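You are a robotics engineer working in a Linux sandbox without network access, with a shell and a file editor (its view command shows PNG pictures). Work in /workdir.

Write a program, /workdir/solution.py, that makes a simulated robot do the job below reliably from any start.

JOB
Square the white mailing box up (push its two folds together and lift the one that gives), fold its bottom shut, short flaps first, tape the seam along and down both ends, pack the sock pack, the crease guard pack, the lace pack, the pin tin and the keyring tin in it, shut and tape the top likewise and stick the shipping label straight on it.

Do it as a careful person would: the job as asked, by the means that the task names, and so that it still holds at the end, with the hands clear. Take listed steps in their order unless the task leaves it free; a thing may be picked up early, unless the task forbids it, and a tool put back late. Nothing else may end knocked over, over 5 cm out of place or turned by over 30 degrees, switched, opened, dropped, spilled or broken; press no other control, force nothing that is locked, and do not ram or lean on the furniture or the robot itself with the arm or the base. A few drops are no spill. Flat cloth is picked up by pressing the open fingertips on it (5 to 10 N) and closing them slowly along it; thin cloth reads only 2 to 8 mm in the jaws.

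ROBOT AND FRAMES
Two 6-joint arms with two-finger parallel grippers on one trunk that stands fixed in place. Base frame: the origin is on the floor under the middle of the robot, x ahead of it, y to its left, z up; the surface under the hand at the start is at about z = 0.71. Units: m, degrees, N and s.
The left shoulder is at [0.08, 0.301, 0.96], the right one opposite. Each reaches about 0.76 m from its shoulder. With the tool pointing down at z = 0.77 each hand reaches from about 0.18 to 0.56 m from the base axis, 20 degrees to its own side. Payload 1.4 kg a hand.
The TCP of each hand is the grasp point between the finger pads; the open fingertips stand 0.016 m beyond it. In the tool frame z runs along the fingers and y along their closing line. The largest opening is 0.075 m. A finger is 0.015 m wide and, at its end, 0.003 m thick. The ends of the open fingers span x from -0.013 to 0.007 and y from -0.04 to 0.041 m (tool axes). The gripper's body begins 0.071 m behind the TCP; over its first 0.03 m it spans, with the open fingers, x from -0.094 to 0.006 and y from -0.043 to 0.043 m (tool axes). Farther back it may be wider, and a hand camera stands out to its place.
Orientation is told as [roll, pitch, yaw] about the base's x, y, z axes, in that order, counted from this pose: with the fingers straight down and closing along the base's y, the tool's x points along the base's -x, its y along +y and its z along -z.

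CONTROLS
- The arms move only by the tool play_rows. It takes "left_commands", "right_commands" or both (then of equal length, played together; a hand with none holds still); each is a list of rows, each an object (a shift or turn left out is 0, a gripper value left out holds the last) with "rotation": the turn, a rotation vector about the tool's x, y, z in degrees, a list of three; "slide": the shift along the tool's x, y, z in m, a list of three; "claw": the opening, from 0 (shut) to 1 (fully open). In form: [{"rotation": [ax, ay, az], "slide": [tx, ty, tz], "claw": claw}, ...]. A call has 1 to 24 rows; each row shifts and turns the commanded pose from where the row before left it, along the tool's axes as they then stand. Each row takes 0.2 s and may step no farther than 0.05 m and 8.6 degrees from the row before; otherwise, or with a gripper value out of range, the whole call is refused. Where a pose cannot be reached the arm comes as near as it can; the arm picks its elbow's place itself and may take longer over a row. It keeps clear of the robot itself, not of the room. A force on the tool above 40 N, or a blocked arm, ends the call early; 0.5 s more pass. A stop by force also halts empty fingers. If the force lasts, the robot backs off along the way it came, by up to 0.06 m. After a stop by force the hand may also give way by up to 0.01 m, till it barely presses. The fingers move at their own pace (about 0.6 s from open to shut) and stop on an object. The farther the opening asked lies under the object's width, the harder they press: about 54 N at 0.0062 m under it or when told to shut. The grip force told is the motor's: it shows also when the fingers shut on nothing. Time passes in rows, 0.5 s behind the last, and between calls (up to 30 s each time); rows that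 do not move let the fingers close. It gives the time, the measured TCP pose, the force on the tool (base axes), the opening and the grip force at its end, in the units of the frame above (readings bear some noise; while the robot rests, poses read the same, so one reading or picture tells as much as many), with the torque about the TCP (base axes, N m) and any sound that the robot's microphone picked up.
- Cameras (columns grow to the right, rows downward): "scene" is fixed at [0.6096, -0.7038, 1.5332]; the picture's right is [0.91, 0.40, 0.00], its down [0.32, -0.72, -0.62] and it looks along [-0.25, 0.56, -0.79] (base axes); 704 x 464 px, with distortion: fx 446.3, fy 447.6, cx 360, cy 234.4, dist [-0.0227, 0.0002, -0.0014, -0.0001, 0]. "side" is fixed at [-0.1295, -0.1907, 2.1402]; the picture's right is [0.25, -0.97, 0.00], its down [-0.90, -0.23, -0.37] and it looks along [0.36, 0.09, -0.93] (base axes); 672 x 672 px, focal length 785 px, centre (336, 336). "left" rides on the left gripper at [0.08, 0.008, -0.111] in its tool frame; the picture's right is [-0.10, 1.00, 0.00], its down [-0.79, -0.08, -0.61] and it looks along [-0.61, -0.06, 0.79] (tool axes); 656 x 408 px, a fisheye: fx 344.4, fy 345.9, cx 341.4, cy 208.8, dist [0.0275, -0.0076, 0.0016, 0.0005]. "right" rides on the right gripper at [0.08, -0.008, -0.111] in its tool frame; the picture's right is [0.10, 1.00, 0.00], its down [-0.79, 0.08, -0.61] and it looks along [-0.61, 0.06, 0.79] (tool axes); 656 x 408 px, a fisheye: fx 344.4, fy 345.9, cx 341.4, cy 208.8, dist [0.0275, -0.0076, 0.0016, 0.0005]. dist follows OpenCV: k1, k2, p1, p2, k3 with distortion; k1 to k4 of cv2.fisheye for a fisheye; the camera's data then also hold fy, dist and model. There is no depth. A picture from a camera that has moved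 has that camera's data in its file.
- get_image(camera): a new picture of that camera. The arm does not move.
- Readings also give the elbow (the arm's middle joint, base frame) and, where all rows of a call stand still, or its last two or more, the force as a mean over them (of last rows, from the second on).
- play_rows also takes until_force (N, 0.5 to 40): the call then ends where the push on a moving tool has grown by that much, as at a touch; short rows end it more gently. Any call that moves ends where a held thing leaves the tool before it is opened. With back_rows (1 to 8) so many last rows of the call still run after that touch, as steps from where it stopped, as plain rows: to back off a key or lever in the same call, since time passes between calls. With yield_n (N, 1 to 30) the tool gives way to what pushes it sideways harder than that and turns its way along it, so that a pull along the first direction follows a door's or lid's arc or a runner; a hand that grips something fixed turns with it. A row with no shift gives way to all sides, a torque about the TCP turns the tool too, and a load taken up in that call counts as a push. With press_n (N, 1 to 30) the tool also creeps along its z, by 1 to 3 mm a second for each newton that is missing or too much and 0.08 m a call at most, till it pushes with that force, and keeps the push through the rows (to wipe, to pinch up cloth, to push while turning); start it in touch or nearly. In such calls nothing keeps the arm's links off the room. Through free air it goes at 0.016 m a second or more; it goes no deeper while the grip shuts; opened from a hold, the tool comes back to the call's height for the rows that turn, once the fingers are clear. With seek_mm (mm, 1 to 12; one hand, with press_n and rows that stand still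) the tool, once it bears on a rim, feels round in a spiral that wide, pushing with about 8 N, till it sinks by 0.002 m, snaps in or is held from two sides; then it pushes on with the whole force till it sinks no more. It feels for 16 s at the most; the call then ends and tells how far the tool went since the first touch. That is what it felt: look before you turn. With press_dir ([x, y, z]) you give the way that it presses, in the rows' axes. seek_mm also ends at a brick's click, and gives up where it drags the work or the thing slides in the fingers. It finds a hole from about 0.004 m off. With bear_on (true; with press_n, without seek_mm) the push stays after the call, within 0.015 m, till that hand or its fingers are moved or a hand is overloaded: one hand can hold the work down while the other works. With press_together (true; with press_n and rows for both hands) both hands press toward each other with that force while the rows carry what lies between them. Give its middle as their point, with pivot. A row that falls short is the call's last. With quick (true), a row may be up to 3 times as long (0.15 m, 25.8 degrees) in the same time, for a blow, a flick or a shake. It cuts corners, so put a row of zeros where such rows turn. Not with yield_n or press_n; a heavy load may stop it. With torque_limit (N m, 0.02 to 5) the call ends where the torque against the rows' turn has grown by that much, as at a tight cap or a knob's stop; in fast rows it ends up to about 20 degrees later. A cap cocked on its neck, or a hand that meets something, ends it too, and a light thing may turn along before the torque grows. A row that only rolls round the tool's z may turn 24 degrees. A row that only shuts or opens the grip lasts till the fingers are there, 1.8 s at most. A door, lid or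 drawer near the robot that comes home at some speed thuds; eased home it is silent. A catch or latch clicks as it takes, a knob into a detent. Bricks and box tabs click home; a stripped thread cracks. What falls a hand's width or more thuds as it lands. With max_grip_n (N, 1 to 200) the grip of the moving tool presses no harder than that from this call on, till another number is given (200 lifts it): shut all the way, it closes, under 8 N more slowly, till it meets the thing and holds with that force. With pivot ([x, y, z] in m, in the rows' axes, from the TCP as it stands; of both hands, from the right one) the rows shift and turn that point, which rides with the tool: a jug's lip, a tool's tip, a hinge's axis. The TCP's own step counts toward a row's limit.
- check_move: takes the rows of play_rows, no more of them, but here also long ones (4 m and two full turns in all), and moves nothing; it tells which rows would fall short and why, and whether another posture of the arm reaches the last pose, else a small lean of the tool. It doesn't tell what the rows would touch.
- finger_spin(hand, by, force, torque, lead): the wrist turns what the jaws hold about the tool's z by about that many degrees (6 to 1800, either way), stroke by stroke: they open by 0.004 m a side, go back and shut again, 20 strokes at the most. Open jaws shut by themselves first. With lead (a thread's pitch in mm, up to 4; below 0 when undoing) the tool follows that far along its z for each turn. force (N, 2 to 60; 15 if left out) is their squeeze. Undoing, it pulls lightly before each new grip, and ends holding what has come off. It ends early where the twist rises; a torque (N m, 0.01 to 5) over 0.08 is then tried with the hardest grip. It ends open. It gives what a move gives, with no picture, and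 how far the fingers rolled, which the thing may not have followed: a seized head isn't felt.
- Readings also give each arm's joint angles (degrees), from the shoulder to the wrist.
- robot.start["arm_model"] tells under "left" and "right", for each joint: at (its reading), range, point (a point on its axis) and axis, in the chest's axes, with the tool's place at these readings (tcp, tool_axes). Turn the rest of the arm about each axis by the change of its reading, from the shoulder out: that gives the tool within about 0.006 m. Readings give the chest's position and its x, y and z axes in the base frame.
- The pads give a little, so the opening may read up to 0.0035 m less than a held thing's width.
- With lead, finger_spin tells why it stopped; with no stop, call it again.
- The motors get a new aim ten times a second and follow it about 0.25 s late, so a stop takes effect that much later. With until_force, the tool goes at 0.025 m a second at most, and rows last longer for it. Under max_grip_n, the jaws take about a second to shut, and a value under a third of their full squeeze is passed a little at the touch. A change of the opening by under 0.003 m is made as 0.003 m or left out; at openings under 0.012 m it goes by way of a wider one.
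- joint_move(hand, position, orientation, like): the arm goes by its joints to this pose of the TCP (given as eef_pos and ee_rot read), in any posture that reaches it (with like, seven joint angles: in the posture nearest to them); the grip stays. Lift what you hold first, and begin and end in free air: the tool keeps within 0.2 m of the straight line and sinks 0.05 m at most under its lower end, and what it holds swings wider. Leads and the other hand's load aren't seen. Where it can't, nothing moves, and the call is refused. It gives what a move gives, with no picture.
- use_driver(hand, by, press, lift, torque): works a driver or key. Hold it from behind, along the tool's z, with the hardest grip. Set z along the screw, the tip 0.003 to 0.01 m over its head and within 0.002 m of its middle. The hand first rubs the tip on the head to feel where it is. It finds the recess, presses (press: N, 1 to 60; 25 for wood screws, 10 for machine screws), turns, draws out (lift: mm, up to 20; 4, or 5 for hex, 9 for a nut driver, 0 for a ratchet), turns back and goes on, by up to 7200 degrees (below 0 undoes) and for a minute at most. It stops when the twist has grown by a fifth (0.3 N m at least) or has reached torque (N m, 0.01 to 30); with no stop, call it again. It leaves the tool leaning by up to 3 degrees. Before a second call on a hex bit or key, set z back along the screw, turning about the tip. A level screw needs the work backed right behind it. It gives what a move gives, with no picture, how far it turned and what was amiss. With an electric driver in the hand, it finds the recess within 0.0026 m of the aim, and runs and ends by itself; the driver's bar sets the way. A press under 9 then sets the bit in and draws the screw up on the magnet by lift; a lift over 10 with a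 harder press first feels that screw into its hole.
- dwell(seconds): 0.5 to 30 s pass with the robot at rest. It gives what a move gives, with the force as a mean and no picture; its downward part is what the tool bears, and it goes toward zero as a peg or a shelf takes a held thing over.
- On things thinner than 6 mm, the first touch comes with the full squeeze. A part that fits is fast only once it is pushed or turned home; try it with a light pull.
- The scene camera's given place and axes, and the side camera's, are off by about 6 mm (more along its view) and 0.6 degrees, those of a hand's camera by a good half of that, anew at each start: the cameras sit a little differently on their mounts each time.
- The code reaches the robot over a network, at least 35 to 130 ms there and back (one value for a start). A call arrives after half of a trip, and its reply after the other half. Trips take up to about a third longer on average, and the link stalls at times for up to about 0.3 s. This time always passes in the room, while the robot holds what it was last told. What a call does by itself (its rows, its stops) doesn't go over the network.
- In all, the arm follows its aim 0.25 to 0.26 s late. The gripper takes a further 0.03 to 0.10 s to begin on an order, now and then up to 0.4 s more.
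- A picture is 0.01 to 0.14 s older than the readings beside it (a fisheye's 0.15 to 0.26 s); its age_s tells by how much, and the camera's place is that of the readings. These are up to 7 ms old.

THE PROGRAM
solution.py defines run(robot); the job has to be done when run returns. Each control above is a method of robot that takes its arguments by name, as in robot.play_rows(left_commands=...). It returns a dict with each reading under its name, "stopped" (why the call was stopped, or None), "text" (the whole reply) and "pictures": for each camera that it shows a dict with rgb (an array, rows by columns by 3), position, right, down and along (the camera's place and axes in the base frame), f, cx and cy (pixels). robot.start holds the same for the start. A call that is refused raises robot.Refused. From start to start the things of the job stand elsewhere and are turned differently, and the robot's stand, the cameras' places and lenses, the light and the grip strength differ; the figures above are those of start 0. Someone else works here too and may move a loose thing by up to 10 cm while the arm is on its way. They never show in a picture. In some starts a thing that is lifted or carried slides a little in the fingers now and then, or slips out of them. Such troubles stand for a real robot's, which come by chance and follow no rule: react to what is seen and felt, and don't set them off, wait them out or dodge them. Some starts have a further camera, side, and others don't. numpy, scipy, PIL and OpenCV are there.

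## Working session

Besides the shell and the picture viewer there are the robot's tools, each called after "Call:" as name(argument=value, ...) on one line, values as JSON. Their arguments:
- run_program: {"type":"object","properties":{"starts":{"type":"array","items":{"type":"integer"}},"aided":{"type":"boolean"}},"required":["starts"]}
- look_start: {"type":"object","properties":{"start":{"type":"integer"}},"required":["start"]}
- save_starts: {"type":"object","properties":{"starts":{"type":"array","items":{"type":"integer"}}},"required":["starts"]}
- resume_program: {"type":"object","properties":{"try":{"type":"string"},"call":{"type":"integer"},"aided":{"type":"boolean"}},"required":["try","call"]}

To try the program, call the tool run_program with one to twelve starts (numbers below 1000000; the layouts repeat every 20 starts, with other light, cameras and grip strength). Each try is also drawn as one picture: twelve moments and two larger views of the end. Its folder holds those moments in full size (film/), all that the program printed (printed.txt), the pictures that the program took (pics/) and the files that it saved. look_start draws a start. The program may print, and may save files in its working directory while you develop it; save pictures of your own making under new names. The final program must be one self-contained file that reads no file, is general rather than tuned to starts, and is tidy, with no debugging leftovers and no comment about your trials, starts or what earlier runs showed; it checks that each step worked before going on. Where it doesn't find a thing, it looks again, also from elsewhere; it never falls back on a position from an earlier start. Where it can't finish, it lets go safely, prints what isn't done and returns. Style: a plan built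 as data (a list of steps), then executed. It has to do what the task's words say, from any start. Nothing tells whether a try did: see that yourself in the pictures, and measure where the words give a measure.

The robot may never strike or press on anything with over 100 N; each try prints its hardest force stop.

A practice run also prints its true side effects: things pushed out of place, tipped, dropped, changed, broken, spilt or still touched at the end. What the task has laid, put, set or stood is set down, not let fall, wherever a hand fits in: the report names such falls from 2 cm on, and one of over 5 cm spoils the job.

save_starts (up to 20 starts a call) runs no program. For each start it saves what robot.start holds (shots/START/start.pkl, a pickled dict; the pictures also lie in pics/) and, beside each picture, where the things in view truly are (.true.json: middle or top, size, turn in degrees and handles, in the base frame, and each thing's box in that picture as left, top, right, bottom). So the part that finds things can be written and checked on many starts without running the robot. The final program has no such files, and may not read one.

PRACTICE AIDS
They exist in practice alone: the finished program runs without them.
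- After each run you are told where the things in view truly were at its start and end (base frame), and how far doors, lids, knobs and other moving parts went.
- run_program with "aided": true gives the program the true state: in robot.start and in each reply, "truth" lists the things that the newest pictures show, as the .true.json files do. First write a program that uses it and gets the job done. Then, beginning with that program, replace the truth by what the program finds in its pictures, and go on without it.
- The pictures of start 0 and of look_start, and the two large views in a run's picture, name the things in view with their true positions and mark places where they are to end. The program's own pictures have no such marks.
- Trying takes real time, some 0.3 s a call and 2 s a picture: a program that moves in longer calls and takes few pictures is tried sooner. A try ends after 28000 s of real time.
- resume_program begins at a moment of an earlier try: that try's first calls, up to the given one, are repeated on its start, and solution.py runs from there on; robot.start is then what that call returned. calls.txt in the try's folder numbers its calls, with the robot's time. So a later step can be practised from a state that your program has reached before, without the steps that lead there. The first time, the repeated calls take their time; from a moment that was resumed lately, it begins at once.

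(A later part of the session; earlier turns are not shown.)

```bash
cd /workdir; cat src/62_flaps.py src/70_pack.py src/90_plan.py
```

```text
# ---------------------------------------------------------------- folding the flaps

FLAP_SET, OVER_BEND, TUCK = 0.61, 153.0, 50.0
SEAM_WIDTH, SEAM_FORCE = 0.046, 13.0


def leaning(toward, angle, camera):
    """Tool axes of a hand that points down and leans toward a side, with its camera on a given side."""
    return axes_from(-Z * cos(angle) - unit(toward) * sin(angle), camera)


def between(first, last, step):
    return np.linspace(first, last, int(np.max(np.abs(np.subtract(last, first))) / step) + 2)


class Sweep(NamedTuple):
    """Shut fingertips that follow an upper flap round its crease, `aside` from the flap's middle."""
    box: Box
    side: tuple
    axes: np.ndarray
    aside: np.ndarray = 0 * Z

    def inward(self, angles):
        return -self.box.flap(self.side, 1, angles).axis(1)

    def poses(self, angles, gap=0.0):
        spot = self.box.flap(self.side, 1, angles)((0, CARD / 2 + gap, 0.068)) + self.aside
        return touching(spot, self.inward(angles), self.axes)

    def reached(self, tool):
        angles = np.arange(-90.0, 170.0)
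        return angles[np.argmin(np.linalg.norm(self.poses(angles)(TIP) - tool(TIP), axis=-1))]


def sweep_flaps(body, sweeps, limits, force):
    """Push flaps, one for each hand, to their limits, evenly so that the light box stays where it is.

    A hand that lags gets more force and no farther aim, since its fingertips would slide down to the crease."""
    aims = {hand: sweep.box.flaps[sweep.side, 1] for hand, sweep in sweeps.items()}
    starts, forces = dict(aims), dict.fromkeys(sweeps, force)
    body.move({hand: sweep.poses(aims[hand]) for hand, sweep in sweeps.items()}, step=0.008)
    for _ in range(36):
        reached = {hand: sweep.reached(body.pose(hand)) for hand, sweep in sweeps.items()}
        note('sweep', *aims.values(), '|', *reached.values(), '|', *forces.values(), verbose=1) #DEV
        behind = min((angle - starts[hand] for hand, angle in reached.items() if angle < limits[hand] - 4), default=None)
        if behind is None:
            return
        paths, pushes = {}, {}
        for hand, sweep in sweeps.items():
            forces[hand] = np.clip(forces[hand] + np.clip((aims[hand] - reached[hand] - 2) / 5, -1, 1), force / 2, 2.2 * force)
            angles = np.linspace(aims[hand], np.clip(starts[hand] + behind + (10 if behind < 55 else 22), aims[hand], limits[hand]), 4)[1:]
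            paths[hand], aims[hand] = sweep.poses(angles), angles[-1]
            pushes[hand] = times(forces[hand] * np.clip((angles - starts[hand]) / 15, 0, 1), sweep.inward(angles))
        body.must(body.follow(paths, pushes))
    raise Failed('a flap is jammed')


def crease_flaps(bench, sweeps, limits, force):
    """Fold two opposite flaps in, hold them until their creases take a set, and let them spring back."""
    body = bench.body
    bench.travel({hand: sweep.poses(bench.box.flaps[sweep.side, 1], 0.02) for hand, sweep in sweeps.items()}, claw=0)
    confirm(bench, 'box')
    body.settle(HANDS, 0.003)
    sweep_flaps(body, sweeps, limits, force)
    body.call('dwell', seconds=10)
    clear = {hand: FLAP_SET * limit - 10 for hand, limit in limits.items()}
    body.follow({hand: sweep.poses(between(limits[hand], clear[hand], 10), 0.004) for hand, sweep in sweeps.items()})
    body.move({hand: sweep.poses(clear[hand], 0.02) for hand, sweep in sweeps.items()})
    for hand, sweep in sweeps.items():
        bench.box = bench.box.folded([sweep.side], FLAP_SET * (limits[hand] - 3))


def fold_short_flaps(left_limit, bench):
    """Bent far enough into the box, a short flap comes back to lie flat."""
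    outward = {hand: SIDE[hand] * bench.box.pose.axis(0) for hand in HANDS}
    sweeps = {hand: Sweep(bench.box, side, leaning(outward[hand], 30, outward[hand])) for hand, side in zip(HANDS, SHORT_SIDES)}
    crease_flaps(bench, sweeps, {'left': left_limit, 'right': OVER_BEND}, 3.5)


def fold_long_flaps(bench):
    along, toward = bench.box.pose.axis(0), bench.box.pose.axis(1)
    sweeps = {'left': Sweep(bench.box, NEAR, leaning(along + 0.6 * toward, 36, along)),
              'right': Sweep(bench.box, FAR, leaning(-along - 0.25 * toward, 36, -along))}
    angles = vec(-20, 10, 50, 88)
    boxes = [bench.box.folded(LONG_SIDES, max(angle, 0)) for angle in angles]
    for hand, sweep in sweeps.items():
        other = OTHER[hand]
        others = bench.balls(other, bench.body.arms[other].roughly(sweeps[other].poses(angles)), 0)
        axes = bench.posture(hand, lambda axes: sweep._replace(axes=axes).poses(angles), boxes, sweep.axes, (25, 12, 30), others=others)
        sweeps[hand] = sweep._replace(axes=axes)
    crease_flaps(bench, sweeps, dict.fromkeys(HANDS, 88.0), 6.0)


def pinched(box, angles, axes):
    """The right hand's pose on the right corner of the far flap; `axes` count from the flap's."""
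    return box.flap(FAR, 1, angles) @ Pose((LENGTH / 2 - 0.022, 0, FLAP - 0.016), axes)


def tuck_far_flap(bench):
    """Turn the far flap over the left short one, which the left hand holds flat; from then on it keeps that flap down.

    A push with one hand would send the box away, so the right hand pinches the flap and turns it."""
    body, box = bench.body, bench.box
    angles, along = np.linspace(0, TUCK, 4), box.pose.axis(0)
    boxes = [box.folded([FAR], angle) for angle in angles]
    axes = bench.posture('right', partial(pinched, box, angles), boxes, axes_from(vec(-sin(35), 0, -cos(35)), X), (25, 0, 0), 0.01)
    short, grip = Sweep(box, LEFT, leaning(along, 30, along), 0.025 * box.pose.axis(1)), pinched(box, 0.0, axes)
    bench.travel({'right': grip @ Pose(-0.045 * Z), 'left': short.poses(box.flaps[LEFT, 1], 0.025)}, claw={'left': 0, 'right': 0.03})
    confirm(bench, 'box')
    body.settle(['right'])
    body.move({'right': grip}, step=0.012)
    body.grip(['right'], 0)
    sweep_flaps(body, {'left': short}, {'left': 98.0}, 3.5)
    body.must(body.follow({'right': pinched(box, between(0, TUCK, 4), axes)}, {'right': -3 * Z}, rest=2))
    body.call('dwell', seconds=8)
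    body.follow({'right': pinched(box, between(TUCK, FLAP_SET * TUCK, 5), axes)})
    body.grip(['right'], 0.02)
    body.move({'left': short.poses(90.0, 0.05), 'right': body.goal('right') @ Pose(-0.05 * Z)}, step=0.012)
    bench.box = box.folded([LEFT], 86.0).folded([FAR], FLAP_SET * TUCK)


def press_seam(bench, place):
    """With one finger on each long flap, the left hand presses both shut, `place` to the left of the middle."""
    body, box = bench.body, bench.box
    outward = box.pose.axis(0)
    shut = touching(box.pose((place, 0, DECK)), -Z, leaning(outward, 14, outward))
    bench.travel({'left': shut.shifted(0.07 * Z)}, claw=0.066)
    confirm(bench, 'box')
    body.settle(['left'])
    body.move({'left': shut.shifted(0.04 * Z)}, step=0.01)
    body.move({'left': shut.shifted(0.022 * Z)}, {'left': -SEAM_FORCE / 2 * Z}, step=0.005, claw=SEAM_WIDTH)
    body.move({'left': shut}, {'left': -SEAM_FORCE * Z}, step=0.005, rest=2)
    bench.box = box.folded(LONG_SIDES, 90.0)


def flaps_are_past(sides, angle, bench):
    return all(bench.box.flaps[side, 1] > angle for side in sides)


# ---------------------------------------------------------------- packing

class Goods(NamedTuple):
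    """A thing to pack: its size, and its place on the floor of the box or on the thing under it."""
    size: tuple
    round: bool
    place: tuple
    under: str = None


# Two rows, as long as the hand fits in only lengthwise, and far enough left for the right flap to bend into the box.
GOODS = {'sock pack': Goods((0.115, 0.052, 0.038), False, (0.012, -0.04)),
         'crease guard pack': Goods((0.1, 0.05, 0.034), False, (0.016, 0.022)),
         'lace pack': Goods((0.085, 0.042, 0.026), False, (0.002, 0.006), 'sock pack'),
         'pin tin': Goods((0.05, 0.05, 0.026), True, (-0.026, 0.002), 'crease guard pack'),
         'keyring tin': Goods((0.054, 0.054, 0.022), True, (0.03, 0.002), 'crease guard pack')}
FLOOR = CARD - HEIGHT / 2
PACK_FORCE = 14


class Item(Thing):
    """One of the goods as it lies: z is up and x along its longer side."""

    def __init__(self, pose, size, round):
        self.size, self.round = np.array(size), round
        super().__init__(pose, [Block(Pose(R=rz(angle)), self.size * (0.95, 0.52, 1)) for angle in (0, 60, 120)] if round else [Block(Pose(), size)])

    def balls(self):
        radius = self.size[1:].max() / 2
        return np.column_stack([times(np.linspace(-1, 1, 3) * (self.size[0] / 2 - radius), X), np.full(3, radius)])


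def plan_packing(bench, name, spot):
    """The left hand's grasp in a thing's axes, the thing's pose once it is grasped, and the hand's poses down to a spot in the box.

    The hand reaches a far thing only at a slant; the shutting fingers then tip that thing on its edge."""
    item, box, arm = bench.things[name], bench.box, bench.body.arms['left']
    length, width, height = item.size
    blocks, walls = bench.obstacles(name), box.blocks(0.08)
    goods = [block for other in GOODS if other != name for block in bench.things[other].blocks()]
    beside = [block for block in goods if box.pose.inverse()(block.pose.p)[2] > spot[2]]
    rises = vec(0.215 - spot[2] + FLOOR, 0.12, 0.05, 0)

    def on_edge(angle):
        return height / 2 * cos(angle) + width / 2 * np.abs(sin(angle))

    def plan(rows):
        spin, pitch, slant, along, flip, skew, lean, shift, aside, reach = rows.T[..., None]
        spin = spin if item.round else 180 * (np.abs(spin) > 90)
        slant = np.sign(slant) * np.maximum(np.abs(slant) - 10, 0) * (not item.round)
        depth = np.minimum(0.022 + 0.02 * np.abs(sin(slant)), height - 0.003 - 0.01 * np.abs(sin(pitch)) - 0.012 * np.abs(sin(slant)))
        grasp = Pose(R=rz(spin)) @ tip_at(triple(along * (length - width), 0, height / 2 - depth), tool_axes(0, pitch))
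        held = item.pose @ Pose(triple(0, 0, on_edge(slant) - height / 2), rx(slant))
        laid = box.pose @ Pose(spot + triple(shift, aside, on_edge(lean) + rises), rx(-lean) @ rz(skew + 180 * (flip > 0) - spin)) @ grasp
        outward = cross(unit((box.pose.p - shoulder('left')) * (1, 1, 0)), Z)
        tilts = turn(times(reach * vec(1, 0.3, 0, 0), outward).reshape(-1, 3)).reshape(laid.R.shape[:1] + (4, 3, 3))
        return grasp, held, Pose(laid.p, tilts @ laid.R)

    def score(rows):
        grasp, held, laid = plan(rows)
        taking, laying = arm.roughly((held @ grasp).shifted(times(vec(0.07, 0), Z))), arm.roughly(laid)
        hand, inside = bench.balls('left', taking, opening(item)), bench.balls('left', laying, width + 0.004)
        thing = Balls((laid[:, 3:] @ grasp.inverse())(item.balls()[:, :3])[:, None], np.full(3, width / 2))
        margins = [joint_margin(taking) / 10, hand.without_tips().clear_of(blocks) / 0.012, hand.clear_of(goods) / 0.008,
                   hand.clear_of(ROBOT_BLOCKS) / 0.012 - 0.9,
                   joint_margin(laying) / 10, inside.without_tips().clear_of(walls) / 0.009, inside.clear_of(ROBOT_BLOCKS) / 0.012 - 0.9,
                   inside.clear_of(goods) / 0.006 + 0.5, thing.clear_of(beside) / 0.006]
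        cost = np.abs(rows) @ vec(0, 0.008, 0.015, 0.3, 0, 0.02, 0.008 if spot[2] == FLOOR else 0.02, 25, 25, 0.003)
        return np.minimum(np.concatenate(margins, axis=1).min(axis=1), 1.2) - cost

    high = vec(180, 25, 38, 0.3, 1, 5, 22, 0.008, 0.01, 35)
    best, margin = search(score, np.r_[-high[:-1], 0], high, count=400, rounds=9)
    note('packing', name, (best * (1, 1, 1, 1, 1, 1, 1, 1000, 1000, 1)).round(1), margin) #DEV
    if margin < -1.5:
        raise Failed(f'no way to take the {name} and lay it in the box')
    grasp, held, laid = plan(best[None])
    return grasp[0, 0], held[0, 0], laid[0]


def opening(item):
    return min(item.size[1] + 0.025, 0.075)


def spot_for(bench, name):
    """Where the middle of a thing's underside is to be, in the axes of the box."""
    goods = GOODS[name]
    if goods.under is None:
        return vec(*goods.place, FLOOR)
    under = bench.things[goods.under]
    return bench.box.pose.inverse()(under.pose.p) + (*goods.place, under.size[2] / 2)


def take_item(bench, name, grasp, held):
    body, item, taken = bench.body, bench.things[name], held @ grasp
    bench.travel({'left': taken.shifted(0.06 * Z)}, claw=opening(item))
    confirm(bench, name)
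    body.move({'left': taken.shifted(0.03 * Z)})
    body.settle(['left'])
    body.move({'left': taken}, step=0.01)
    body.grip(['left'], 0, PACK_FORCE)
    bench.things[name] = item.at(held)
    bench.load('left', Load(name, grasp, item.size[1], item.balls(), contact=grasp(TIP)))
    bench.keep_hold('left')
    body.must(body.move({'left': taken.shifted(0.07 * Z)}, step=0.015))
    bench.keep_hold('left')


def set_item_down(bench, path, lying):
    """Lower the thing in the left hand along poses, let go of it, and rise the same way."""
    body, load = bench.body, bench.loads['left']
    for pose in path[1:-1]:
        body.must(body.move({'left': pose}, step=0.018))
    body.settle(['left'])
    body.move({'left': path[-1]}, step=0.008, rest=1)
    note('laid', body.arms['left'].width, body.arms['left'].miss * 1000) #DEV
    body.grip(['left'], load.width + 0.01)
    bench.load('left', None)
    bench.things[load.name] = bench.things[load.name].at(lying)
    for pose in path[-2::-1]:
        body.move({'left': pose}, step=0.02)


def put_item_back(bench):
    load = bench.loads['left']
    lying = bench.things[load.name].pose
    path = [(lying @ load.grip).shifted(rise * Z) for rise in (0.07, 0.02, 0)]
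    bench.travel({'left': path[0]})
    set_item_down(bench, path, lying)


def pack(name, bench):
    spot, box = spot_for(bench, name), bench.box
    grasp, held, laid = plan_packing(bench, name, spot)
    bench.retire(['right'])
    take_item(bench, name, grasp, held)
    bench.travel({'left': laid[0]})
    bench.body.settle(['left'], 0.003)
    confirm(bench, 'box')
    bench.keep_hold('left')
    lying, height = laid[3] @ grasp.inverse(), bench.things[name].size[2]
    set_item_down(bench, list(laid), Pose((*lying((0, 0, -height / 2))[:2], box.pose(spot)[2] + height / 2), rz(heading(lying.axis(0)))))


def is_packed(name, bench):
    return not bench.holder(name) and np.all(np.abs(bench.box.pose.inverse()(bench.things[name].pose.p)) < vec(LENGTH, WIDTH, HEIGHT) / 2)


# ---------------------------------------------------------------- the plan

class Step(NamedTuple):
    """An aim, the action that reaches it, the look that follows, the test of what was seen, and what must hold before."""
    aim: str
    act: Callable
    look: Callable
    reached: Callable
    needs: tuple = ()
    tries: int = 4


def look_at_box(bench):
    find(bench, 'box')


def look_at_gun(bench):
    if not bench.holder(GUN):
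        find(bench, GUN)


def look_at_item(name, bench):
    if bench.holder(name):
        put_item_back(bench)
    find(bench, name)


GUN_HOME = Step('put the tape gun back', return_gun, look_at_gun, gun_is_home)
GUN_READY = Step('take the tape gun', fetch_gun, look_at_gun, gun_is_ready)
IN_PLACE = Step('set the box on the work spot', shift_box, look_at_box, box_is_placed, (GUN_HOME,))
FLAT_IN_PLACE = Step('draw the flat box to the work spot', drag_box, look_at_box, flat_box_is_placed)
SQUARE = Step('square the box up', square_box, look_at_box, box_is_square, (FLAT_IN_PLACE,), tries=7)
LABEL_READY = Step('take the label', take_label, look_at_label, lambda bench: bench.holder('label'))


def turning(aim, reached, *needs):
    return Step(aim, roll_box, look_at_box, reached, needs, tries=6)


def taping_steps(end, *before):
    long_flaps = Step(f'fold the long {end} flaps', fold_long_flaps, look_at_box, partial(flaps_are_past, LONG_SIDES, 42), (IN_PLACE, *before))
    tack = Step(f'tack the {end} flaps down', tack_seam, look_at_box, partial(flaps_are_past, LONG_SIDES, 82), (IN_PLACE, GUN_READY))
    return [long_flaps, tack, Step(f'tape the {end} seam', tape_seam, look_at_box, lambda bench: bench.taped, (tack, IN_PLACE, GUN_READY)), GUN_HOME]


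PLAN = [
    Step('find the things on the table', survey_table, lambda bench: None, lambda bench: bench.homes, tries=2),
    SQUARE,
    turning('turn the box bottom up', lambda bench: bench.box.top[2] < -0.9, SQUARE),
    Step('fold the short bottom flaps', partial(fold_short_flaps, OVER_BEND), look_at_box, partial(flaps_are_past, SHORT_SIDES, 84), (IN_PLACE,)),
    *taping_steps('bottom'),
    turning('tip the box on its side', lambda bench: bench.box.top[2] > -0.5),
    turning('turn the box top up', lambda bench: bench.box.top[2] > 0.9),
    *(Step(f'pack the {name}', partial(pack, name), partial(look_at_item, name), partial(is_packed, name), (IN_PLACE,), tries=5) for name in GOODS),
    Step('fold the short top flaps', partial(fold_short_flaps, 105.0), look_at_box,
         lambda bench: flaps_are_past([RIGHT], 84, bench) and flaps_are_past([LEFT], 50, bench), (IN_PLACE,)),
    Step('tuck the far flap over the short ones', tuck_far_flap, look_at_box, partial(flaps_are_past, [FAR], 20), (IN_PLACE,)),
    *taping_steps('top'),
    Step('stick the label on', stick_label, look_at_label, lambda bench: bench.labelled, (IN_PLACE, LABEL_READY), tries=3),
]


def achieve(bench, step):
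    """Act and look until the step's aim is seen to be reached."""
    for attempt in range(step.tries):
        if step.reached(bench):
            return
        for need in step.needs:
            achieve(bench, need)
        bench.attempt = attempt
        begin(bench, step.aim) #DEV
        try:
            step.act(bench)
        except Failed as trouble:
            print(f'{step.aim}: {trouble}')
            bench.back_off()
        step.look(bench)
    if not step.reached(bench):
        raise Failed(f'could not {step.aim}')


def clear_hands(bench):
    """Set down what the hands still hold, and take them away from the work."""
    for attempt in range(2):
        with suppress(Failed):
            if attempt:
                bench.back_off()
            if bench.holder(GUN):
                return_gun(bench)
            if bench.loads['left']:
                put_item_back(bench)
            bench.retire()
            return


def run(robot):
    bench = Bench(Body(robot))
    for done, step in enumerate(PLAN):
        try:
            achieve(bench, step)
        except (Failed, robot.Refused) as trouble:
            print(f'Stopped: {trouble}. Not done: {"; ".join(rest.aim for rest in PLAN[done:])}.')
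            break
    clear_hands(bench)
```

```bash
cd /workdir; cat src/40_room.py src/50_moves.py src/52_sight.py src/53_find.py
```

```text
# ---------------------------------------------------------------- shapes of the box, the arms and the room

CARD = 0.0035
LENGTH, WIDTH, HEIGHT, FLAP = 0.24, 0.17, 0.101, 0.0865
LEFT, RIGHT, NEAR, FAR = (1, 0), (-1, 0), (0, 1), (0, -1)
SHORT_SIDES, LONG_SIDES = (LEFT, RIGHT), (NEAR, FAR)
DECK = (HEIGHT + CARD) / 2


class Block:
    def __init__(self, pose, size):
        self.pose, self.half = pose, np.array(size, float) / 2

    def moved(self, pose):
        return Block(pose @ self.pose, 2 * self.half)

    def points(self, spacing=0.03):
        counts = 2 + (2 * self.half / spacing).astype(int)
        return self.pose(triple(*np.meshgrid(*map(np.linspace, -self.half, self.half, counts))).reshape(-1, 3))


def block_between(low, high):
    return Block(Pose((np.array(low) + high) / 2), np.array(high) - low)


def distances(blocks, points):
    """Signed distance of each point from the nearest block."""
    nearest = np.ones(points.shape[:-1])
    for block in blocks:
        beyond = np.abs((points - block.pose.p) @ block.pose.R) - block.half
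        x, y, z = np.moveaxis(beyond, -1, 0)
        outside = np.sqrt(np.maximum(x, 0) ** 2 + np.maximum(y, 0) ** 2 + np.maximum(z, 0) ** 2)
        nearest = np.minimum(nearest, outside + np.minimum(np.maximum(np.maximum(x, y), z), 0))
    return nearest


class Thing:
    """Something rigid: its pose, and blocks in its own axes that fill it."""

    def __init__(self, pose, parts):
        self.pose, self.parts = pose, parts

    def at(self, pose):
        other = copy(self)
        other.pose = pose
        return other

    def blocks(self):
        return [part.moved(self.pose) for part in self.parts]

    def points(self):
        return np.vstack([block.points() for block in self.blocks()])


class Box(Thing):
    """The mailing box. Its pose lies in its middle, with x along the length and z through the open ends.

    A side is (±1, 0) for a short wall and (0, ±1) for a long one; an end is -1 or 1, along z.
    `corner` is the angle between the walls, and a flap's angle is 0 when it is straight and 90 when it is shut."""

    def __init__(self, pose, corner=90.0):
        super().__init__(pose, [])
        self.corner, self.top_end = corner, 1
        self.flaps = {(side, end): 0.0 for side in SHORT_SIDES + LONG_SIDES for end in (-1, 1)}

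    @property
    def top(self):
        """The direction in which the top of the box points."""
        return self.top_end * self.pose.axis(2)

    def folded(self, sides, angle, end=1):
        other = copy(self)
        other.flaps = {**self.flaps, **{(side, end): angle for side in sides}}
        return other

    def sheared(self, corner):
        other = copy(self)
        other.corner = corner
        return other

    def upright(self):
        """The same box, told with its z up if it stands on its head."""
        if self.pose.R[2, 2] > -0.7:
            return self
        other = Box(self.pose @ Pose(R=rx(180)), 180 - self.corner)
        other.flaps = {(side, end): self.flaps[(side[0], -side[1]), -end] for side, end in self.flaps}
        other.top_end = -self.top_end
        return other

    def wall(self, side):
        """The middle of a wall's inner face, with x along the wall and y outward; its length and its height."""
        across = vec(cos(self.corner), sin(self.corner), 0)
        along = across * side[0] if side[0] else -X * side[1]
        centre = side[0] * LENGTH / 2 * X + side[1] * WIDTH / 2 * across
        frame = Pose(centre, np.column_stack([-along, cross(Z, -along), Z]))
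        return self.pose @ frame, WIDTH if side[0] else LENGTH, HEIGHT - 2 * CARD * abs(side[0])

    def flap(self, side, end, angle=None):
        """The middle of a flap's crease, with x along the crease, y outward and z toward the flap's edge."""
        frame, _, height = self.wall(side)
        angle = self.flaps[side, end] if angle is None else angle
        return frame @ Pose((0, CARD / 2, end * height / 2), ry(90 - 90 * end) @ rx(angle))

    def blocks(self, thick=CARD):
        """The walls and flaps, thickened outward if wanted."""
        out = []
        for side in SHORT_SIDES + LONG_SIDES:
            frame, length, height = self.wall(side)
            out.append(Block(frame @ Pose(thick / 2 * Y), (length, thick, height)))
            out += [Block(self.flap(side, end) @ Pose((0, (thick - CARD) / 2, FLAP / 2)), (length, thick, FLAP)) for end in (-1, 1)]
        return out


ROBOT_BLOCKS = [block_between((-0.2, -0.433, 0.782), (0.168, 0.433, 0.858)), block_between((-0.2, -0.08, 0.7), (0.08, 0.08, 1.7)),
                *(Block(Pose(shoulder(hand) - 0.03 * Z), (0.13, 0.13, 0.15)) for hand in HANDS)]
# Balls that fill the hand, as x, y, z in the tool's axes and a radius; a finger's y counts from its pad.
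FINGER_BALLS = np.array([(-0.009, 0.001, 0.012, 0.004), (0.003, 0.001, 0.012, 0.004), (-0.014, 0.005, -0.006, 0.006),
                         (0.002, 0.005, -0.006, 0.006), (-0.027, 0.01, -0.03, 0.01), (-0.002, 0.01, -0.03, 0.01),
                         (-0.073, 0.017, -0.06, 0.014), (-0.04, 0.017, -0.06, 0.014), (-0.006, 0.017, -0.06, 0.014)])
HAND_BALLS = np.array([(x, y, -0.085, 0.016) for x in (-0.08, -0.044, -0.008) for y in (-0.03, 0.03)]
                      + [(-0.044, 0, z, 0.033) for z in (-0.11, -0.14, -0.175)] + [(x, 0, -0.11, 0.013) for x in (0.01, 0.03, 0.05)]
                      + [(0.08, 0, -0.111, 0.023)])
TIP_BALLS = 8


class Balls:
    """Balls that fill a thing: their centres, for one or many of its poses, and their radii."""

    def __init__(self, centres, radii):
        self.centres, self.radii = centres, radii

    def without_tips(self):
        return Balls(self.centres[..., TIP_BALLS:, :], self.radii[TIP_BALLS:])

    def seen_from(self, pose):
        back = pose.inverse()
        return Balls(self.centres @ np.swapaxes(back.R, -1, -2) + back.p[..., None, :], self.radii)

    def clear_of(self, blocks):
        return np.min(distances(blocks, self.centres) - self.radii, axis=-1)

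    def apart_from(self, other):
        a, b = self.centres, other.centres
        squares = dot(a, a)[..., None] + dot(b, b)[..., None, :] - 2 * a @ np.swapaxes(b, -1, -2)
        return np.min(np.sqrt(np.maximum(squares, 0)) - self.radii[:, None] - other.radii, axis=(-1, -2))


def arm_balls(arm, q, width, held=None):
    """An arm from the fingertips to the elbow, with the balls of a held thing (tool axes and radius)."""
    tool, points, axes = chain(arm.hand, q + arm.offsets)
    fingers = np.repeat(FINGER_BALLS + (0, width / 2, 0, 0), 2, axis=0)
    fingers[::2, 1] *= -1
    hand = np.vstack([fingers, HAND_BALLS] + ([] if held is None else [held]))
    elbow, wrist, neck = (points[..., k:k + 1, :] for k in (2, 3, 4))
    centres = np.concatenate([hand[:, :3] @ np.swapaxes(tool.R, -1, -2) + tool.p[..., None, :],
                              neck + 0.066 * SIDE[arm.hand] * axes[..., 4:5, :], (neck + wrist) / 2,
                              wrist + np.linspace(0, 1, 6)[:, None] * (elbow - wrist)], axis=-2)
    return Balls(centres @ arm.base.R.T + arm.base.p, np.concatenate([hand[:, 3], [0.04, 0.04], np.full(6, 0.046)]))


def touching(point, inward, R, width=0.0):
    """The tool pose whose fingertips, centred on a point of a surface, just touch that surface."""
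    reach = 0.01 * np.abs(dot(R[..., 0], inward)) + (width / 2 + 0.003) * np.abs(dot(R[..., 1], inward))
    return Pose(point - rotated(R, TIP) - times(reach, inward), R)


def search(score, low, high, count=500, rounds=7):
    """The parameters between low and high with the best score, and that score. score takes rows of parameters."""
    random = np.random.default_rng(0)
    low, high = np.array(low, float), np.array(high, float)
    tried = random.uniform(low, high, (3 * count, len(low)))
    scores = score(tried)
    for k in range(rounds):
        best = np.argsort(-scores)[:max(3, 24 >> k)]
        fresh = tried[random.choice(best, count)] + random.normal(size=(count, len(low))) * (high - low) * 0.12 * 0.68 ** k
        fresh = np.clip(fresh, low, high)
        tried, scores = np.vstack([tried[best], fresh]), np.concatenate([scores[best], score(fresh)])
    return tried[np.argmax(scores)], scores.max()


# ---------------------------------------------------------------- the workplace and free moves in it

GUN, FEEDER, BOARDS = 'tape gun', 'label feeder', ('prize board', 'work board')


class Load(NamedTuple):
    """A thing in a hand. The hand's grip, balls that fill the thing, and its two points are told in its own axes."""
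    name: str
    grip: Pose
    width: float
    balls: np.ndarray
    weight: float = 0.0
    centre: np.ndarray = 0 * Z
    contact: np.ndarray = 0 * Z

    def fills(self, arm):
        return abs(arm.width - self.width + 0.001) < 0.006


class Bench:
    """The robot with what it knows of its workplace."""

    def __init__(self, body):
        self.body = body
        self.things = {}
        self.homes = {}
        self.loads = dict.fromkeys(HANDS)
        self.taped = self.labelled = False
        self.attempt = 0

    @property
    def box(self):
        return self.things['box']

    @box.setter
    def box(self, box):
        self.things['box'] = box

    def holder(self, name):
        return next((hand for hand, load in self.loads.items() if load and load.name == name), None)

    def load(self, hand, load):
        """From now on the hand carries this load, or none."""
        arm = self.body.arms[hand]
        target, self.loads[hand] = arm.target, load
        arm.carried, arm.contact = ([(load.grip.inverse()(load.centre), -load.weight * Z)], load.grip.inverse()(load.contact)) if load else ([], TIP)
        arm.goal = arm.solve(target, arm.push)[:6]

    def obstacles(self, *without):
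        return ROBOT_BLOCKS + [block for name, thing in self.things.items() if name not in without and not self.holder(name) for block in thing.blocks()]

    def balls(self, hand, q=None, width=None):
        """The arm with what it holds, where it stands unless joint angles are given."""
        arm, load = self.body.arms[hand], self.loads[hand]
        held = load and np.column_stack([load.grip.inverse()(load.balls[:, :3]), load.balls[:, 3]])
        return arm_balls(arm, arm.goal if q is None else q, arm.width if width is None else width, held)

    def route(self, hand, goal, other):
        """A free path of joint angles to `goal`, straight or by way of two detours."""
        start, blocks = self.body.arms[hand].goal, self.obstacles()
        share = np.linspace(0, 1, 31)
        tents = np.array([np.interp(share, (0, 1 / 3, 2 / 3, 1), peak) for peak in ((0, 1, 0, 0), (0, 0, 1, 0))]).T

        def paths(detours):
            return start + share[:, None] * (goal - start) + tents @ detours.reshape(-1, 2, 6)

        def room(q):
            balls = self.balls(hand, q)
            return np.minimum(balls.clear_of(blocks), balls.apart_from(other) - 0.01)

        first, last = room(np.array([start, goal])) - 0.002
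        wanted = np.minimum(0.032, np.minimum(first + 0.09 * share, last + 0.09 * (1 - share)))

        def score(detours):
            q = paths(detours)
            lack = np.maximum(wanted - room(q), np.maximum(-1.5 - joint_margin(q), 0) / 100).clip(0).max(axis=1)
            return -lack - np.abs(detours).mean(axis=1) * 1e-4

        detours = np.zeros(12)
        if score(detours[None])[0] < 0:
            span = np.tile(vec(35, 40, 50, 50, 40, 40), 2)
            detours, best = search(score, -span, span, count=120)
            if best < -0.02:
                raise Failed(f'the {hand} hand finds no free way')
        path = paths(detours)[0]
        effort = np.cumsum(np.r_[0, np.max(np.abs(np.diff(path, axis=0)) / JOINT_PACE, axis=1) + 1e-6])
        at = np.linspace(0, effort[-1], int(np.ceil(effort[-1])) + 1)[1:]
        return np.column_stack([np.interp(at, effort, column) for column in path.T] + [0 * at] * 3)

    def travel(self, targets, claw=None, rest=0):
        """Bring the hands to poses in free air, together where they stay apart. Fingers shut first and open last."""
        body = self.body
        wanted = {hand: 0 if self.loads[hand] else body.arms[hand].width if claw is None else for_hand(claw, hand) for hand in targets}
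        narrow = {hand: min(width, body.arms[hand].width) for hand, width in wanted.items()}
        for hand, width in narrow.items():
            body.arms[hand].width, body.arms[hand].trim = width, np.zeros(6)
        goals = {hand: body.states(hand, [pose])[0, :6] for hand, pose in targets.items()}
        standing = {hand: self.balls(hand) for hand in HANDS}
        order = sorted(goals, key=lambda hand: -self.balls(hand, goals[hand]).apart_from(standing[OTHER[hand]]))
        paths = {}
        for hand in order:
            paths[hand] = self.route(hand, goals[hand], standing[OTHER[hand]])
            standing[hand] = self.balls(hand, goals[hand])
        turns = [{hand: path} for hand, path in paths.items()]
        if len(paths) == 2:
            left, right = (self.balls(hand, stretched([body.arms[hand].state, *paths[hand]], 30)[:, :6]) for hand in HANDS)
            if left.apart_from(right).min() > min(0.04, standing['left'].apart_from(standing['right']) - 0.002):
                turns = [paths]
        for moves in turns:
            body.must(body.play(moves, claw=None if claw is None else narrow, rest=rest * (wanted == narrow)))
        if wanted != narrow:
            body.stay(targets, claw=wanted, rest=3)

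    def retire(self, hands=HANDS):
        self.travel({hand: placed(hand, *REST) for hand in hands})

    def keep_hold(self, hand):
        """Fails if the fingers show that they no longer have the load."""
        load = self.loads[hand]
        if not load.fills(self.body.arms[hand]):
            self.load(hand, None)
            raise Failed(f'the {load.name} is not in the {hand} hand')

    def back_off(self):
        """Get the hands out of whatever they touch, keeping what they carry."""
        body = self.body
        for hand, arm in body.arms.items():
            with suppress(Failed):
                if self.loads[hand]:
                    self.keep_hold(hand)
            body.stay([hand], claw=None if self.loads[hand] else max(arm.width + 0.012, 0.03), rest=3)
        for hand in HANDS:
            back = Z if self.loads[hand] else unit(0.3 * Z - body.goal(hand).axis(2))
            for distance in 0.05, 0.025:
                with suppress(Failed):
                    if self.balls(hand).clear_of(self.obstacles()) < 0.04:
                        body.withdraw({hand: distance * back})

    def posture(self, hand, poses, boxes, axes, freedom, width=0.0, others=None, push=0 * Z):
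        """The tool axes that leave the arm most room in `poses(axes)`, which are shared out among some states of the box.

        They differ from `axes` by no more than the angles of `freedom` about the tool's y, x and z. The command for a push
        lies well beyond the true pose, and the robot wants that clear of its trunk too."""
        arm, room = self.body.arms[hand], self.obstacles('box')
        scenes = [box.blocks() for box in boxes]
        others = self.balls(OTHER[hand]) if others is None else others

        def turned(rows):
            return axes @ ry(rows[..., 0]) @ rx(rows[..., 1]) @ rz(rows[..., 2])

        def score(rows):
            q = arm.roughly(poses(turned(rows)[:, None]))
            balls = self.balls(hand, q, width)
            rest = balls.without_tips()
            parts = np.split(rest.centres, len(scenes), axis=1)
            own = np.hstack([Balls(part, rest.radii).clear_of(scene) for part, scene in zip(parts, scenes)])
            command = q - arm.load(q, push) / STIFFNESS
            margins = (joint_margin(q) / 12, rest.clear_of(room) / 0.02, own / 0.008, balls.apart_from(others) / 0.025,
                       joint_margin(command) / 6, self.balls(hand, command, width).clear_of(ROBOT_BLOCKS) / 0.012 - 0.8)
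            return np.minimum(np.min(np.broadcast_arrays(*margins), axis=(0, 2)), 1) - np.hypot(rows[:, 0], rows[:, 1]) / 100 - np.abs(rows[:, 2]) / 1000

        best, margin = search(score, -np.array(freedom), freedom, count=100)
        note('posture', hand, best.round(), margin) #DEV
        if margin < -0.8:
            raise Failed(f'the {hand} hand finds no posture for its work')
        return turned(best)


# ---------------------------------------------------------------- looking at things

def viewpoint(bench, hand, points, azimuth, elevation, others):
    """A free pose from which the hand's camera sees most of the points, from about this direction."""
    arm, lens, blocks = bench.body.arms[hand], bench.body.lenses[hand], bench.obstacles()
    centre = (points.min(axis=0) + points.max(axis=0)) / 2
    distance = 0.14 + 1.2 * np.linalg.norm(points - centre, axis=1).max()
    mask = lens.open_mask().astype(np.float32) / 255

    def cameras(rows):
        around, above, farther, roll, across, down = np.moveaxis(rows, -1, 0)
        back = rz(azimuth + around) @ ry(-elevation - above)
        return Pose(centre + times(distance + farther, back[..., 0]), back @ ry(-90) @ rz(roll) @ ry(across) @ rx(down))

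    def score(rows):
        camera = cameras(rows[:, None])
        q = arm.roughly(camera[:, 0] @ arm.mount.inverse())
        balls = bench.balls(hand, q, 0.075)
        room = np.min([joint_margin(q) / 8, balls.clear_of(blocks) / 0.045, balls.apart_from(others) / 0.06], axis=0)
        seen = sample(mask, lens.pixels(camera.inverse()(points))).mean(axis=1)
        return 2 * np.minimum(room, 1) + seen - np.abs(rows[:, :3]) @ vec(0.004, 0.006, 1.5) - np.abs(q - arm.goal).max(axis=1) / 1000

    high = vec(50, 25, 0.08, 180, 35, 25)
    best, quality = search(score, -high, high, count=200)
    note('viewpoint', hand, best.round(2), quality, verbose=1) #DEV
    if quality < 1:
        raise Failed(f'the {hand} hand finds no place to look from')
    return cameras(best) @ arm.mount.inverse()


def look_over(bench, points, directions):
    """Bring hands to where they see the points from their directions (azimuth, elevation), and take pictures."""
    points, targets = points[::1 + len(points) // 60], {}
    standing = {hand: bench.balls(hand) for hand in HANDS}
    for hand, direction in directions.items():
        other = OTHER[hand]
        idle = bench.balls(other, bench.body.arms[other].roughly(placed(other, *REST)))
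        targets[hand] = viewpoint(bench, hand, points, *direction, idle if other in directions and other not in targets else standing[other])
        standing[hand] = bench.balls(hand, bench.body.arms[hand].roughly(targets[hand]))
    bench.travel(targets, claw=0.075, rest=3)
    return glance(bench, [*directions])


def glance(bench, hands=HANDS):
    return [bench.body.look(name) for name in (*hands, 'scene')]


# ---------------------------------------------------------------- finding things (stand-in)

def survey_table(bench): return DEV['eyes'].survey_table(bench)
def find(bench, name): return DEV['eyes'].find(bench, name)
def confirm(bench, name): return DEV['eyes'].confirm(bench, name)
def look_at_label(bench): return DEV['eyes'].look_at_label(bench)
def look_at_grip(bench): return DEV['eyes'].look_at_grip(bench, 'right')
```

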